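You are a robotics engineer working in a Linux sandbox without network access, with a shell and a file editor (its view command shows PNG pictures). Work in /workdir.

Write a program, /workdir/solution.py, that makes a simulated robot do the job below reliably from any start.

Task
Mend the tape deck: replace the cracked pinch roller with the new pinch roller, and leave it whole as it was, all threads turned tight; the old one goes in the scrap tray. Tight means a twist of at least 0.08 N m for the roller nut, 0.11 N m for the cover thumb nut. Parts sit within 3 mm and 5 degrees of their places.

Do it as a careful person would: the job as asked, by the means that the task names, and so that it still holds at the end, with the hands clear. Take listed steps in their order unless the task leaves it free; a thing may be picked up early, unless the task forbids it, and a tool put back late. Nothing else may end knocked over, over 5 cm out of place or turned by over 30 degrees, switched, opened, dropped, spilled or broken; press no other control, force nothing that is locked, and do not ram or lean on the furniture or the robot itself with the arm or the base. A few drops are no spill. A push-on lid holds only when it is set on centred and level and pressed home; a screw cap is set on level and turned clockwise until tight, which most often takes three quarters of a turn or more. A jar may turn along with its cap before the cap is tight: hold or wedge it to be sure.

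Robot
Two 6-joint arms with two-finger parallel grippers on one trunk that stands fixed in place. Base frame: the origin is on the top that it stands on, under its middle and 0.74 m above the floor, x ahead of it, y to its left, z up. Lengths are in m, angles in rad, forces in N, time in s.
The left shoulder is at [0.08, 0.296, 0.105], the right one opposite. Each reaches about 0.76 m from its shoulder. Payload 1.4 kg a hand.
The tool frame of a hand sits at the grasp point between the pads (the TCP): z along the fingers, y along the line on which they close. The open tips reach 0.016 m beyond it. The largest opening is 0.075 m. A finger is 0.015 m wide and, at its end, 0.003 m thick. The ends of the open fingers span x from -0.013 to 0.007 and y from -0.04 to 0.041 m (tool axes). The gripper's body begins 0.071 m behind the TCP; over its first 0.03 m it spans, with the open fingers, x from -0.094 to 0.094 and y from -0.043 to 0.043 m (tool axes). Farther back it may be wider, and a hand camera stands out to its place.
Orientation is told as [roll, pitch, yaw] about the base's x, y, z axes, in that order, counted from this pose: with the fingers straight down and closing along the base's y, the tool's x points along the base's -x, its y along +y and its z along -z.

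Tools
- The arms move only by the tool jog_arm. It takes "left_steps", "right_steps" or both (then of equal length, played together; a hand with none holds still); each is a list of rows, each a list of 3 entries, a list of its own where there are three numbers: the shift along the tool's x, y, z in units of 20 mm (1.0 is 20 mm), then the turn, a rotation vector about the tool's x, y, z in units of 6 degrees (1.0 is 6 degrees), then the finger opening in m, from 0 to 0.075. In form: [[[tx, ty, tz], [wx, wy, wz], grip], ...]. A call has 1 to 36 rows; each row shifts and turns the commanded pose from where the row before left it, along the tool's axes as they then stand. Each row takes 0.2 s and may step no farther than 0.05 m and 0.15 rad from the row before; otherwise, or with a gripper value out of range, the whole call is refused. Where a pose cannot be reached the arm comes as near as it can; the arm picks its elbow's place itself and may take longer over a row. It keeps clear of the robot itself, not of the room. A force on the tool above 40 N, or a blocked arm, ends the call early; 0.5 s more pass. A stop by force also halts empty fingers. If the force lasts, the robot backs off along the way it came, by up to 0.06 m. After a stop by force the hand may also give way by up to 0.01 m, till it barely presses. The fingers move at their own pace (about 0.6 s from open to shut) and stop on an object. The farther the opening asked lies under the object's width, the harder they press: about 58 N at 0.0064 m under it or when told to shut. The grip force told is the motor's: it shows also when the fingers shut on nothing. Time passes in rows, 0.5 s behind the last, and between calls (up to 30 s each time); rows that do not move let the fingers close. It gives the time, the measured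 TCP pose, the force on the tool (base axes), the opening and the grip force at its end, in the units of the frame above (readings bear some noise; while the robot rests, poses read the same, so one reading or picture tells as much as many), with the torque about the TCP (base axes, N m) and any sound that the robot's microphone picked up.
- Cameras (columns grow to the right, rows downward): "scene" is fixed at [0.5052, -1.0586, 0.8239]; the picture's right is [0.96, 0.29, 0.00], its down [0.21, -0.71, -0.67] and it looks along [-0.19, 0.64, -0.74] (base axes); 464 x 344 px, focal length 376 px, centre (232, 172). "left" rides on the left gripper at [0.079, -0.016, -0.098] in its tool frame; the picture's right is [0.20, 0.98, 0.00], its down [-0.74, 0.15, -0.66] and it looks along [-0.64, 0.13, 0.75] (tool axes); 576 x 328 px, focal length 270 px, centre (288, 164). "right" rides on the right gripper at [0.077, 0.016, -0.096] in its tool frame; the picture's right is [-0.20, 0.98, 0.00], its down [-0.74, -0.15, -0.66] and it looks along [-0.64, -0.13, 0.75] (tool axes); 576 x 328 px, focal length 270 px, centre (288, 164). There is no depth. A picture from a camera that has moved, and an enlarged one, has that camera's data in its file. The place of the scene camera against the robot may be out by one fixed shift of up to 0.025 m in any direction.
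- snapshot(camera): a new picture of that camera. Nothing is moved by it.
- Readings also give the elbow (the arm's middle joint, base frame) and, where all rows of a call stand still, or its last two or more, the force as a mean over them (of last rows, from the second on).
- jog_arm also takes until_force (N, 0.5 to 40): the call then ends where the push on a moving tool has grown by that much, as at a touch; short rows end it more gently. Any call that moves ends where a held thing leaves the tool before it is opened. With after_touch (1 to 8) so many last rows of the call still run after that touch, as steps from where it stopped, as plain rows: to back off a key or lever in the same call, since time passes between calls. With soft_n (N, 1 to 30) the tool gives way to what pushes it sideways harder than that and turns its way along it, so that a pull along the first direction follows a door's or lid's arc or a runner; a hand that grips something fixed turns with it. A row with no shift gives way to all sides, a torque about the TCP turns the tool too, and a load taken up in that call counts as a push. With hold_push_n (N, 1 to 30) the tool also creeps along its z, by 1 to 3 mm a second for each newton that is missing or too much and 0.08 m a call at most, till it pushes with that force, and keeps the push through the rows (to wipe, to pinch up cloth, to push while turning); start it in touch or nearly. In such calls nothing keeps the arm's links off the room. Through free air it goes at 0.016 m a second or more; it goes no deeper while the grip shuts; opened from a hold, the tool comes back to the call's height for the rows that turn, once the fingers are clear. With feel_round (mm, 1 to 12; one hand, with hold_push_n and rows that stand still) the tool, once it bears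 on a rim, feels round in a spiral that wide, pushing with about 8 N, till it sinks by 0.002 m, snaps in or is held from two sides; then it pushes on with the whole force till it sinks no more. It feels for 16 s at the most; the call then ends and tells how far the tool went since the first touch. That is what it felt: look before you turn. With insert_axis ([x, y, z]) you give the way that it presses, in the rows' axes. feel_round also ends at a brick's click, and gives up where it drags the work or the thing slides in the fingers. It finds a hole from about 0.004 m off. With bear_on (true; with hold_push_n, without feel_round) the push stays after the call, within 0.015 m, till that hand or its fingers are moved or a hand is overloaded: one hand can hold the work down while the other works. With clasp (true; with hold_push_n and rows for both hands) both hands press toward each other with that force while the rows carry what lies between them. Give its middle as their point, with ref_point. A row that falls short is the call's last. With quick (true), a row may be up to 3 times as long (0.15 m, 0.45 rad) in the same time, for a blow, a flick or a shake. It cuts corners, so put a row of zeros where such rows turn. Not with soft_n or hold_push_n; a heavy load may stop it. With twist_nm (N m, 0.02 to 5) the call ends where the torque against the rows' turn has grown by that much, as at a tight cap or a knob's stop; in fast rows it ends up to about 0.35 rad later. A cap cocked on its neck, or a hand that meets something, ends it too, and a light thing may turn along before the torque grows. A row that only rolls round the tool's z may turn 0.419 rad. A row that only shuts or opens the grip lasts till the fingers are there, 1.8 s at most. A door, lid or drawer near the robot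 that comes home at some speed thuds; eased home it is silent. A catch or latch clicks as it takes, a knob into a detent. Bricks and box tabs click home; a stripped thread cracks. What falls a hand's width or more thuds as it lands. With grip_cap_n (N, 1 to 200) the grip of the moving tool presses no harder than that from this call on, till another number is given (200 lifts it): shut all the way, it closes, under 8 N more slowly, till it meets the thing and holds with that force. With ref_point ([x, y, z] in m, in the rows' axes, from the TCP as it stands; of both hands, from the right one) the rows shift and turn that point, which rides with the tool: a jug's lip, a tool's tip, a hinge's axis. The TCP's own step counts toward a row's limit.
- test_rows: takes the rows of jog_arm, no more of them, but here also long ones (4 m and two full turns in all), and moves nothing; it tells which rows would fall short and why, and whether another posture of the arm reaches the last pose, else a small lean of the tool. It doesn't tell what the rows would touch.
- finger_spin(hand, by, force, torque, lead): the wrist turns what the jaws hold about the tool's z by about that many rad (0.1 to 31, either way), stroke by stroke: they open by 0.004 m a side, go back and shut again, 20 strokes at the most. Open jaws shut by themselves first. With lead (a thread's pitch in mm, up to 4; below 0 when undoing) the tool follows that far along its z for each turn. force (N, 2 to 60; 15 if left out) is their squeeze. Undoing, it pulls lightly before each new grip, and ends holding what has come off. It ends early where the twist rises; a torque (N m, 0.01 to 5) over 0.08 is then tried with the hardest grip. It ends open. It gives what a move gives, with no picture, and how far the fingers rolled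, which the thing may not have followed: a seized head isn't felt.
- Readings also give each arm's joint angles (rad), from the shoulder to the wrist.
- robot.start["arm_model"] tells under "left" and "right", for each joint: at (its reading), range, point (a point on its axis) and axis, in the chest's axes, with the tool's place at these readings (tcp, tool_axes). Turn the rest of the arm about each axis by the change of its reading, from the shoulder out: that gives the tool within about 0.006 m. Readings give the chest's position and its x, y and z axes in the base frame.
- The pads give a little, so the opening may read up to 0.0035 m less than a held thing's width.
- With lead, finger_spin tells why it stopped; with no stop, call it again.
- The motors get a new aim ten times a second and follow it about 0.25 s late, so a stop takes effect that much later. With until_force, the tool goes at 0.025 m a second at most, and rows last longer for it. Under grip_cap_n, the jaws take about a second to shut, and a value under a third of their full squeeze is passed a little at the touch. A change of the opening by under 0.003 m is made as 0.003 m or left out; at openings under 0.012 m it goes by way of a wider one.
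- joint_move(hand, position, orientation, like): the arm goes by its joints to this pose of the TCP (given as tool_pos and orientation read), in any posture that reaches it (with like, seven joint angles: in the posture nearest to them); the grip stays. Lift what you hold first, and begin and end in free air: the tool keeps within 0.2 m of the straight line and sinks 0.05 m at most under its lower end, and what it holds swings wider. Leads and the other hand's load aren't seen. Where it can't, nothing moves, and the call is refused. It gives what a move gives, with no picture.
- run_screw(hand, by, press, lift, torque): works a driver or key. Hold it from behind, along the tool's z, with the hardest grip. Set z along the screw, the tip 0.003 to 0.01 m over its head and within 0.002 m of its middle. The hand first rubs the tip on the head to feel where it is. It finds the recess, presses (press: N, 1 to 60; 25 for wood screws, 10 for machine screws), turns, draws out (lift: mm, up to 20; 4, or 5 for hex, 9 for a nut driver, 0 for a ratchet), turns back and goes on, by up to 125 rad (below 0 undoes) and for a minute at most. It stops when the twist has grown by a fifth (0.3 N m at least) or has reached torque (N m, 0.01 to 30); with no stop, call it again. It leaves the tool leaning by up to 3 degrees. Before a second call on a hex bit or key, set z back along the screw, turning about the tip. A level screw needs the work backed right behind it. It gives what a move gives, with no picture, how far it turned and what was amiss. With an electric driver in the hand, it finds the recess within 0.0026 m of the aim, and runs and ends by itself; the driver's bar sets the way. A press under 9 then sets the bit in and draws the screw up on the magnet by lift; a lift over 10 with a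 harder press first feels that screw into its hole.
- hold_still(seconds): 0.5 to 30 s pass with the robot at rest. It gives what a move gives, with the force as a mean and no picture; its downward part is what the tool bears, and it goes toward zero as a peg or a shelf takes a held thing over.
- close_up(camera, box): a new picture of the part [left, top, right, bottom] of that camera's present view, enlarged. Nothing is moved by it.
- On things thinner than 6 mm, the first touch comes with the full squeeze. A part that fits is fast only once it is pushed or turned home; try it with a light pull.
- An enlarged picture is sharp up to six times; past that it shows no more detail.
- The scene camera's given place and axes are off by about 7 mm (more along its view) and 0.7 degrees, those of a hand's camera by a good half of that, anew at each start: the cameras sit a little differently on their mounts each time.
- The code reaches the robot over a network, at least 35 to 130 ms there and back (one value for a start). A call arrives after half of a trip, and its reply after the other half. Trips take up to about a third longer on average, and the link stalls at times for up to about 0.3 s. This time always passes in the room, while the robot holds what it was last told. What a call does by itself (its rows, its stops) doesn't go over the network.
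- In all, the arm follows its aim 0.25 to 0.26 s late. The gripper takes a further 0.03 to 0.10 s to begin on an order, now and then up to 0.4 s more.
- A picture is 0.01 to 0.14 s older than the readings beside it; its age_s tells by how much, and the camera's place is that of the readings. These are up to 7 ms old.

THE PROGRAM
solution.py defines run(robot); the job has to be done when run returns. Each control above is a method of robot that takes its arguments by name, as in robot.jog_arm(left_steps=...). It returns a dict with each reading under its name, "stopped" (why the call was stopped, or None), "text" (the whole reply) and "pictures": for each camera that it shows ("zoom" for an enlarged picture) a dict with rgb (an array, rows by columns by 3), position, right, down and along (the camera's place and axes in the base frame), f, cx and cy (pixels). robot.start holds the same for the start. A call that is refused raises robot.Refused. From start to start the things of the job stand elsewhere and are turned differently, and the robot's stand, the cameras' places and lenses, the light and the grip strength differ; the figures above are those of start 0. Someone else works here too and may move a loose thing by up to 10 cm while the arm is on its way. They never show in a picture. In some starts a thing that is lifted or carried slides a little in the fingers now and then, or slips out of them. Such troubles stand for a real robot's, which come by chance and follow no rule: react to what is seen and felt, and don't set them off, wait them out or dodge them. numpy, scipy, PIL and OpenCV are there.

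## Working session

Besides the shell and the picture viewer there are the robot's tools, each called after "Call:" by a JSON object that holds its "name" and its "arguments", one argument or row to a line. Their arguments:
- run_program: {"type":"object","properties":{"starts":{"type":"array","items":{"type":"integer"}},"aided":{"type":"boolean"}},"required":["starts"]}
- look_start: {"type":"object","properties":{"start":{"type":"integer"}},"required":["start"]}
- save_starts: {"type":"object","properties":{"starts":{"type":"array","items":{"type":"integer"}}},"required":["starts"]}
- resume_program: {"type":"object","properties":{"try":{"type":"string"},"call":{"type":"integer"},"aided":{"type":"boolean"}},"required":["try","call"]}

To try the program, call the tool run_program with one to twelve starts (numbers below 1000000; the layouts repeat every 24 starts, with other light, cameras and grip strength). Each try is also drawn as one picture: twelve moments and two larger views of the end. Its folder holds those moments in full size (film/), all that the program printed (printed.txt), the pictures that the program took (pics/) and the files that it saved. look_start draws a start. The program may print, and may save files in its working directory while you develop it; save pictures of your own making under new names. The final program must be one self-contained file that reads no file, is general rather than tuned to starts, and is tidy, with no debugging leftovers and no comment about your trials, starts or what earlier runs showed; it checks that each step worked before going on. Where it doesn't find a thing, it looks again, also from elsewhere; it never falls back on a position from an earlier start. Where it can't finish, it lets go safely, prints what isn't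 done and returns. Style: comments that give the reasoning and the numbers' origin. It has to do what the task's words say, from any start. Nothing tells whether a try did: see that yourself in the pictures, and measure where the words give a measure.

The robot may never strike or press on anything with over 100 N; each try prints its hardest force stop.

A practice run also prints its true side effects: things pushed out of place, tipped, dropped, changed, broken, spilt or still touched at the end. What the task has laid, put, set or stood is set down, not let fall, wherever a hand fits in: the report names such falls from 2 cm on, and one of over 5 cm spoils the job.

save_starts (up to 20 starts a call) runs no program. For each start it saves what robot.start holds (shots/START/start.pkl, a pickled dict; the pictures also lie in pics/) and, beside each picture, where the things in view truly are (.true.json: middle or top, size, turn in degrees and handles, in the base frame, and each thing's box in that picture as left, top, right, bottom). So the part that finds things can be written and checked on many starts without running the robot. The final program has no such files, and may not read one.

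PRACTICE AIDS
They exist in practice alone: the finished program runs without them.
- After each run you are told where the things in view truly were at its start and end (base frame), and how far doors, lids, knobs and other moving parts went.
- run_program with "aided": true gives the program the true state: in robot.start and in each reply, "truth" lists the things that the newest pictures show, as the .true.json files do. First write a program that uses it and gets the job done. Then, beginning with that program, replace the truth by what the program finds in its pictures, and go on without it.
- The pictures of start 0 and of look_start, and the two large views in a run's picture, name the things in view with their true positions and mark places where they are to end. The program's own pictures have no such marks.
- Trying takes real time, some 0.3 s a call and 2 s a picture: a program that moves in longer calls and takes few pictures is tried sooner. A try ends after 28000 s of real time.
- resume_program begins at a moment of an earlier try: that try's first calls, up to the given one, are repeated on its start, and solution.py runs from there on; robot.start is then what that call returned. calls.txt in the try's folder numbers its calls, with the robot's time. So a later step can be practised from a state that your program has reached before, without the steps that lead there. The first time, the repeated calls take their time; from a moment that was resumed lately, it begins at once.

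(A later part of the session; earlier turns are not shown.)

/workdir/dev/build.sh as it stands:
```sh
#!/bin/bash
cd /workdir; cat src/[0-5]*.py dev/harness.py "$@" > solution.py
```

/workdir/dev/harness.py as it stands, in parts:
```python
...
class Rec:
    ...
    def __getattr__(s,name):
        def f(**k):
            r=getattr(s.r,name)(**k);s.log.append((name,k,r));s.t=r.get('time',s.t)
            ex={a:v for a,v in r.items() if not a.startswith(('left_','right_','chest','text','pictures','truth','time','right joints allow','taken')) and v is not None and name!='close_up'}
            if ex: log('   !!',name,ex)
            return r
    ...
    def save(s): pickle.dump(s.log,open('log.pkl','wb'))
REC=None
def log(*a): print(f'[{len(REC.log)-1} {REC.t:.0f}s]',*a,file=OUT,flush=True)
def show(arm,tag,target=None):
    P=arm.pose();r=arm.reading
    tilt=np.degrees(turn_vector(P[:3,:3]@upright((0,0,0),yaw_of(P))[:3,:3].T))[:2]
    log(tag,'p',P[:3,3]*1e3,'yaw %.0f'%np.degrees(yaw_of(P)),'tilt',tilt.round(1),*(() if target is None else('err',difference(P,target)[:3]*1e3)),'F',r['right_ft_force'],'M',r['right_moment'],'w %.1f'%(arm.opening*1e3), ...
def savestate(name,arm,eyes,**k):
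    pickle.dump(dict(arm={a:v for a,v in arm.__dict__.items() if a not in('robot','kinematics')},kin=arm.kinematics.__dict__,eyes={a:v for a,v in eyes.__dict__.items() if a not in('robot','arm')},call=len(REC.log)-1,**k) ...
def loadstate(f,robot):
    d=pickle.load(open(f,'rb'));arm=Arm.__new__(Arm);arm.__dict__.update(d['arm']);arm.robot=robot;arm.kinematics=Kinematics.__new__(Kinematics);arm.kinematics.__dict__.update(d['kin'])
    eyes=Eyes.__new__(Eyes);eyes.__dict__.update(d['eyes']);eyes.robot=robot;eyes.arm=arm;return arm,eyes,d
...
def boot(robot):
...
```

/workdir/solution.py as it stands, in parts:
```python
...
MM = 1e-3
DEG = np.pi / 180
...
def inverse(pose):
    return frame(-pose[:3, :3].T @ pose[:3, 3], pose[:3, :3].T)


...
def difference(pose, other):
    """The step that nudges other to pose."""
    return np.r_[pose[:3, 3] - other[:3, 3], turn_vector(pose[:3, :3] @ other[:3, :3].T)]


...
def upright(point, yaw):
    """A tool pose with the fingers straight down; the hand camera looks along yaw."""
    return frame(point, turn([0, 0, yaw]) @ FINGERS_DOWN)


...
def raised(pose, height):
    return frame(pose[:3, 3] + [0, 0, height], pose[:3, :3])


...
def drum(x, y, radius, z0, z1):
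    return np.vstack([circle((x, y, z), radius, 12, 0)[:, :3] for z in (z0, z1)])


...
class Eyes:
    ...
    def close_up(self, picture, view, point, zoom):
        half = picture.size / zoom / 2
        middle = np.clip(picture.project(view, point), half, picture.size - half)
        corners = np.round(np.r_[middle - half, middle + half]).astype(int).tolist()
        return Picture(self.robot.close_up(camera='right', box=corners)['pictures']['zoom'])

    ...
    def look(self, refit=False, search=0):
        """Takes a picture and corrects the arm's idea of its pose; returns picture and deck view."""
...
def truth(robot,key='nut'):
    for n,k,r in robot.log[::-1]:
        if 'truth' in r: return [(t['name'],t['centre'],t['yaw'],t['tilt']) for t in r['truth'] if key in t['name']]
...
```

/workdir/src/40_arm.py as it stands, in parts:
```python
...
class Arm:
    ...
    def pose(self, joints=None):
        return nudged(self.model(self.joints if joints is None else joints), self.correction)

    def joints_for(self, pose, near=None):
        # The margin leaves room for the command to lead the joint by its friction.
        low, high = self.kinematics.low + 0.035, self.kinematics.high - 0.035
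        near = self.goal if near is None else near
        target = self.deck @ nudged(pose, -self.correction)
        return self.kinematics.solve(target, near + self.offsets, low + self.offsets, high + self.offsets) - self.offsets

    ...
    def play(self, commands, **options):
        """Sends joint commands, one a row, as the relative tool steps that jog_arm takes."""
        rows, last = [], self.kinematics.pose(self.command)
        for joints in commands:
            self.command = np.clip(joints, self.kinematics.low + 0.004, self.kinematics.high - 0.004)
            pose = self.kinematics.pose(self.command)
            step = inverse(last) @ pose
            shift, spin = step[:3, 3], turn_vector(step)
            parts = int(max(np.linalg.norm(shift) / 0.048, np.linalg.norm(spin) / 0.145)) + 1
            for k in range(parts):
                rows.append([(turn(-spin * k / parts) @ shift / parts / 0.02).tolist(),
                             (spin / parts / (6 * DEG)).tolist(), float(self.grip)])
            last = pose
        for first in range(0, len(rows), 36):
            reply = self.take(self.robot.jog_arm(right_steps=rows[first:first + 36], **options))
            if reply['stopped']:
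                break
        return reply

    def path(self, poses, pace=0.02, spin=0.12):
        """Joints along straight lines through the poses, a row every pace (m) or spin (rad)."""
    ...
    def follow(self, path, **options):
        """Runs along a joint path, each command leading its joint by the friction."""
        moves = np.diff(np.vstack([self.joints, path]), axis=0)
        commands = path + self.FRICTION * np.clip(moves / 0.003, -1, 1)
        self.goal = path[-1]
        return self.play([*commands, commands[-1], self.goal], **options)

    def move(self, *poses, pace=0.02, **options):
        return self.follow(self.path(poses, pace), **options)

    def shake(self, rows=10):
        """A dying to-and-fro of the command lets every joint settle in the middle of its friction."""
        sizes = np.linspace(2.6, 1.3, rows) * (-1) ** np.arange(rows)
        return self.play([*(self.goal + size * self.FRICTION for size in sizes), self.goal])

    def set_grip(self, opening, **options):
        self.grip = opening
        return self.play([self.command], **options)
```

View /workdir/tmp/m.png

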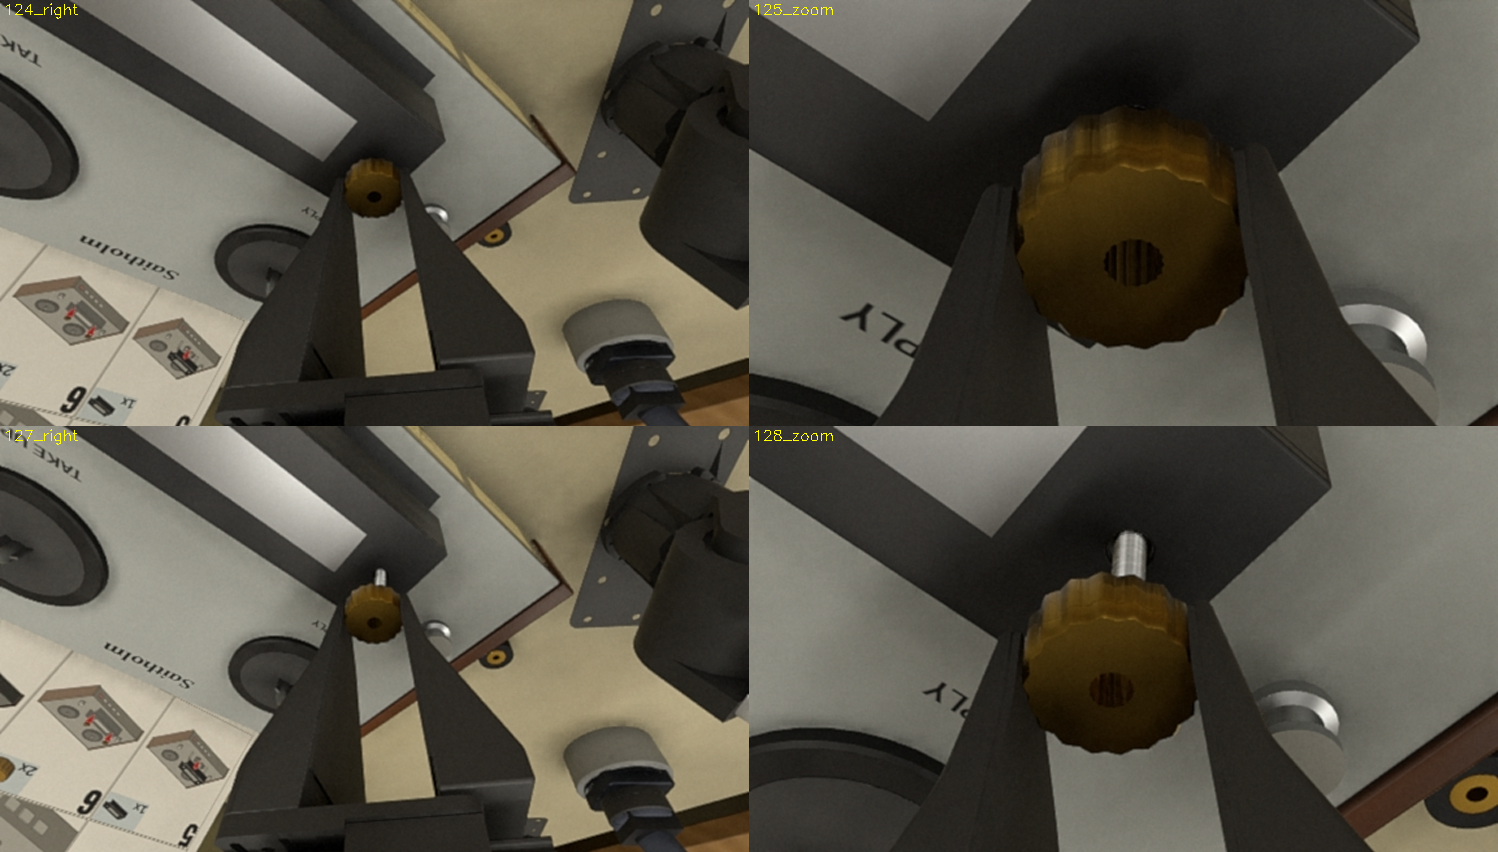

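```bash
cd /workdir; python3 - <<'E'
import re
s=open('src/40_arm.py').read()
s=s.replace("""        rows, last = [], self.kinematics.pose(self.command)
        for joints in commands:""","""        rows, last = [], self.kinematics.pose(self.command)
        longest = np.array([0.048, 0.145]) * (3 if options.get('quick') else 1)
        for joints in commands:""")
s=s.replace("parts = int(max(np.linalg.norm(shift) / 0.048, np.linalg.norm(spin) / 0.145)) + 1","parts = int(max(np.linalg.norm([shift, spin], axis=1) / longest)) + 1")
open('src/40_arm.py','w').write(s)
s=open('dev/harness.py').read()
s=s.replace("r=getattr(s.r,name)(**k);s.log.append((name,k,r));s.t=r.get('time',s.t)","r=getattr(s.r,name)(**k);s.log.append((name,k,r));s.t=r.get('time',s.t)")
s=s.replace("print(f'[{len(REC.log)-1} {REC.t:.0f}s]'","print(f'[{len(REC.log)-1} {REC.t:.1f}s r{time.time()-T0:.0f}]'")
s=s.replace("REC=None\n","REC=None;T0=time.time()\ndef truth(robot,key='nut'):\n    for n,k,r in robot.log[::-1]:\n        if 'truth' in r: return [(t['name'],t['centre'],t['yaw'],t['tilt']) for t in r['truth'] if key in t['name']]\n")
open('dev/harness.py','w').write(s)
E
cat > dev/e6.py <<'E'
def yaw_range(arm,point):
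    j=arm.joints_for(upright(point,30*DEG));ends=[]
    for sgn in(-1,1):
        y=30*DEG;q=j
        while True:
            q=arm.joints_for(upright(point,y+sgn*4*DEG),q);d=difference(arm.pose(q),upright(point,y+sgn*4*DEG))
            if np.linalg.norm(d[3:])>.5*DEG or np.linalg.norm(d[:3])>.3*MM:break
            y+=sgn*4*DEG
        ends.append(y)
    return ends
def swing(arm,point,y0,y1,rise,spin,extra=(),**o):
    n=int(abs(y1-y0)/spin)+1
    poses=[upright(np.array(point)+[0,0,rise*k/n],y0+(y1-y0)*k/n) for k in range(1,n+1)]
    return arm.follow(arm.path(poses+[raised(poses[-1],e) for e in extra],1,1),quick=True,**o)
def undo(robot,arm,eyes,x,spin):
    z=.1285;lo,hi=yaw_range(arm,(x,0,z));log('range',lo/DEG,hi/DEG)
    arm.grip=.04
    arm.move(upright((x,0,.15),lo));pic,view,f=eyes.look(True);show(arm,'looked %.2f'%f.share)
    arm.move(upright((x,0,z),lo),pace=.008);bias=np.zeros(3)
    for i in range(16):
        T=upright((x,0,z),lo);show(arm,'back',T)
        if i: bias-=.7*difference(arm.pose(),T)[:3]
        z0=arm.pose()[2,3]
        arm.set_grip(.019)
        swing(arm,(x,0,z),lo,hi,.0005,spin,(.004,.007));z+=(hi-lo)/2/np.pi*.0008
        up=arm.pose()[2,3]-z0
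        show(arm,f'{i} pulled {1e3*up:.1f}',upright((x,0,z),hi))
        if up>.003 and i>5 and arm.reading['right_ft_force'][2]>-3.5: break
        arm.grip=.036;arm.play([arm.joints_for(upright((x,0,z),hi))])
        swing(arm,np.array((x,0,z))+bias,hi,lo,0,.43)
    pic,view,f=eyes.look();show(arm,'looked %.2f'%f.share);log(truth(robot))
    arm.move(upright((x,0,.152),hi),pace=.005)
    arm.move(upright((x,0,.152),hi-60*DEG),upright((x,.03,.152),30*DEG),upright((x,.064,.12),30*DEG),upright((x,.064,.098),30*DEG))
    pic,view,f=eyes.look(True);show(arm,'looked %.2f'%f.share);eyes.close_up(pic,view,[x,.064,.09],4)
    arm.move(upright((x,.064,.0685+.0185-.002),30*DEG),pace=.003);show(arm,'down')
    arm.set_grip(.04);pic,view,f=eyes.look();show(arm,'looked %.2f'%f.share);eyes.close_up(pic,view,[x,.064,.08],4);log(truth(robot))
    arm.move(upright((x,.064,.15),30*DEG));eyes.clutter.append(drum(x/MM,64,13,68,83))
def main(robot):
    arm,eyes=boot(robot)
    arm.move(upright((0,.09,.155),0))
    undo(robot,arm,eyes,-.07,.3);savestate('A',arm,eyes)
    undo(robot,arm,eyes,.07,.43);savestate('B',arm,eyes)
    arm.grip=.075
    arm.move(upright((0,0,.15),0));pic,view,f=eyes.look(True);show(arm,'looked %.2f'%f.share)
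    arm.move(upright((0,0,.098),0),pace=.01);arm.shake(6);pic,view,f=eyes.look();show(arm,'looked %.2f'%f.share)
    arm.set_grip(0,grip_cap_n=25);pic,view,f=eyes.look();show(arm,'looked %.2f'%f.share)
    held=inverse(arm.pose())
    arm.move(upright((0,0,.16),0),pace=.006);eyes.cover=arm.pose()@held;pic,view,f=eyes.look();show(arm,'looked %.2f'%f.share);log(truth(robot,'cover'))
    arm.move(upright((0,.06,.16),0),upright((0,.132,.15),90*DEG),upright((0,.132,.115),90*DEG))
    eyes.cover=arm.pose()@held;pic,view,f=eyes.look();show(arm,'looked %.2f'%f.share)
    arm.move(upright((0,.132,.0955),90*DEG),pace=.004);show(arm,'down');eyes.cover=arm.pose()@held
    arm.set_grip(.075);arm.move(upright((0,.132,.15),90*DEG));pic,view,f=eyes.look();show(arm,'looked %.2f'%f.share)
    savestate('C',arm,eyes)
    for p,yaw in [((0,0,.15),90),((.03,0,.145),90),((.03,0,.145),135),((.03,0,.145),45),((.03,0,.145),0),((.03,0,.145),-45),((.03,0,.145),-85),((-.03,0,.145),0),((.03,-.04,.145),90),((0,0,.145),40)]:
        arm.move(upright(p,yaw*DEG));pic,view,f=eyes.look();show(arm,'looked %.2f'%f.share)
        eyes.close_up(pic,view,[0,0,.09],1.8);eyes.close_up(pic,view,[.03,0,.09],4)
    log(truth(robot,''))
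    savestate('D',arm,eyes)
E
dev/build.sh dev/e6.py; python3 - <<'E'
import pickle,sys
sys.path.insert(0,'/workdir')
import os;os.chdir('/workdir/tmp')
exec(open('/workdir/solution.py').read())
arm,eyes,d=loadstate('/workdir/runs/008_start1/booted.pkl',None)
for p in [(-.07,0,.1285),(.07,0,.1285),(.03,0,.11),(-.07,.064,.087),(.07,.064,.087),(0,.132,.098),(0,.132,.15),(0,0,.16),(-.07,0,.152),(-.12,-.015,.087),(.12,-.015,.087)]:
    t=time.time();print(p,np.degrees(yaw_range(arm,p)),time.time()-t)
E
```

```text
(-0.07, 0, 0.1285) [-86. 166.] 0.07618951797485352
(0.07, 0, 0.1285) [-94. 146.] 0.0672600269317627
(0.03, 0, 0.11) [-94. 150.] 0.05237150192260742
(-0.07, 0.064, 0.087) [-70. 178.] 0.05423688888549805
(0.07, 0.064, 0.087) [-86. 158.] 0.06659150123596191
(0, 0.132, 0.098) [-70. 174.] 0.07299613952636719
(0, 0.132, 0.15) [30. 30.] 0.004995584487915039
(0, 0, 0.16) [30. 30.] 0.0040585994720458984
(-0.07, 0, 0.152) [-62. 134.] 0.0520024299621582
(-0.12, -0.015, 0.087) [-82. 178.] 0.057900428771972656
(0.12, -0.015, 0.087) [-98. 142.] 0.050889015197753906
```

Call:
{"name": "run_program", "arguments": {
  "starts": [1,2],
  "aided": true
}}

```text
start 1: the program crashed; ended at 299 s after 172 calls; force stops 0; side effects: none; picture: runs/010_start1/film.png
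truly, at the start (base frame, m): new pinch roller middle [0.157, -0.18, 0.007], turned -26.0 degrees; head cover middle [0.298, -0.38, 0.09], turned -45.0 degrees; cover thumb nut middle [0.249, -0.331, 0.116], turned -45.0 degrees; cover thumb nut middle [0.348, -0.43, 0.116], turned -45.0 degrees; deck scrap top [0.493, -0.567, 0.004], turned -54.0 degrees; tape deck middle [0.361, -0.318, 0.062], turned -45.0 degrees; scrap tray middle [0.493, -0.567, 0.013], turned -54.0 degrees
truly, at the end (base frame, m): new pinch roller middle [0.157, -0.18, 0.007], turned -26.0 degrees; nylon spacer middle [0.31, -0.397, 0.09], turned -45.0 degrees; head cover middle [0.398, -0.33, 0.092], turned 21.0 degrees; roller nut middle [0.31, -0.397, 0.099], turned -45.0 degrees; cover thumb nut middle [0.292, -0.288, 0.075], turned -88.0 degrees; cover thumb nut middle [0.453, -0.292, 0.117], turned 29.0 degrees; cracked pinch roller middle [0.31, -0.397, 0.08], turned -45.0 degrees; deck scrap top [0.493, -0.567, 0.004], turned -54.0 degrees; tape deck middle [0.361, -0.318, 0.062], turned -45.0 degrees; scrap tray middle [0.493, -0.567, 0.013], turned -54.0 degrees; leaflet middle [0.633, -0.158, 0.133], turned -51.0 degrees
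Traceback (most recent call last):
  File "solution.py", line 567, in run
    try: main(REC)
         ~~~~^^^^^
  File "solution.py", line 637, in main
    log(truth(robot,''))
        ~~~~~^^^^^^^^^^
  File "solution.py", line 553, in truth
    if 'truth' in r: return [(t['name'],t['centre'],t['yaw'],t['tilt']) for t in r['truth'] if key in t['name']]
                                        ~^^^^^^^^^^
KeyError: 'centre'

start 2: the program crashed; ended at 337 s after 194 calls; force stops 1, the hardest at 60 N; side effects: none; picture: runs/010_start2/film.png
truly, at the start (base frame, m): new pinch roller middle [0.159, -0.162, 0.007], turned -79.0 degrees; head cover middle [0.298, -0.381, 0.09], turned -45.0 degrees; cover thumb nut middle [0.249, -0.331, 0.116], turned -45.0 degrees; cover thumb nut middle [0.348, -0.43, 0.117], turned -29.0 degrees; deck scrap top [0.488, -0.604, 0.004], turned -54.0 degrees; tape deck middle [0.361, -0.318, 0.062], turned -45.0 degrees; scrap tray middle [0.488, -0.604, 0.013], turned -54.0 degrees; leaflet middle [0.557, -0.086, 0.133], turned -52.0 degrees
truly, at the end (base frame, m): head cover middle [0.3, -0.381, 0.09], turned -45.0 degrees; cover thumb nut middle [0.364, -0.46, 0.075], turned 70.0 degrees; deck scrap top [0.488, -0.604, 0.004], turned -54.0 degrees; tape deck middle [0.361, -0.318, 0.062], turned -45.0 degrees; scrap tray middle [0.488, -0.604, 0.013], turned -54.0 degrees; leaflet middle [0.557, -0.086, 0.133], turned -52.0 degrees
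Traceback (most recent call last):
  File "solution.py", line 567, in run
    try: main(REC)
         ~~~~^^^^^
  File "solution.py", line 637, in main
    log(truth(robot,''))
        ~~~~~^^^^^^^^^^
  File "solution.py", line 553, in truth
    if 'truth' in r: return [(t['name'],t['centre'],t['yaw'],t['tilt']) for t in r['truth'] if key in t['name']]
                                        ~^^^^^^^^^^
KeyError: 'centre'
```

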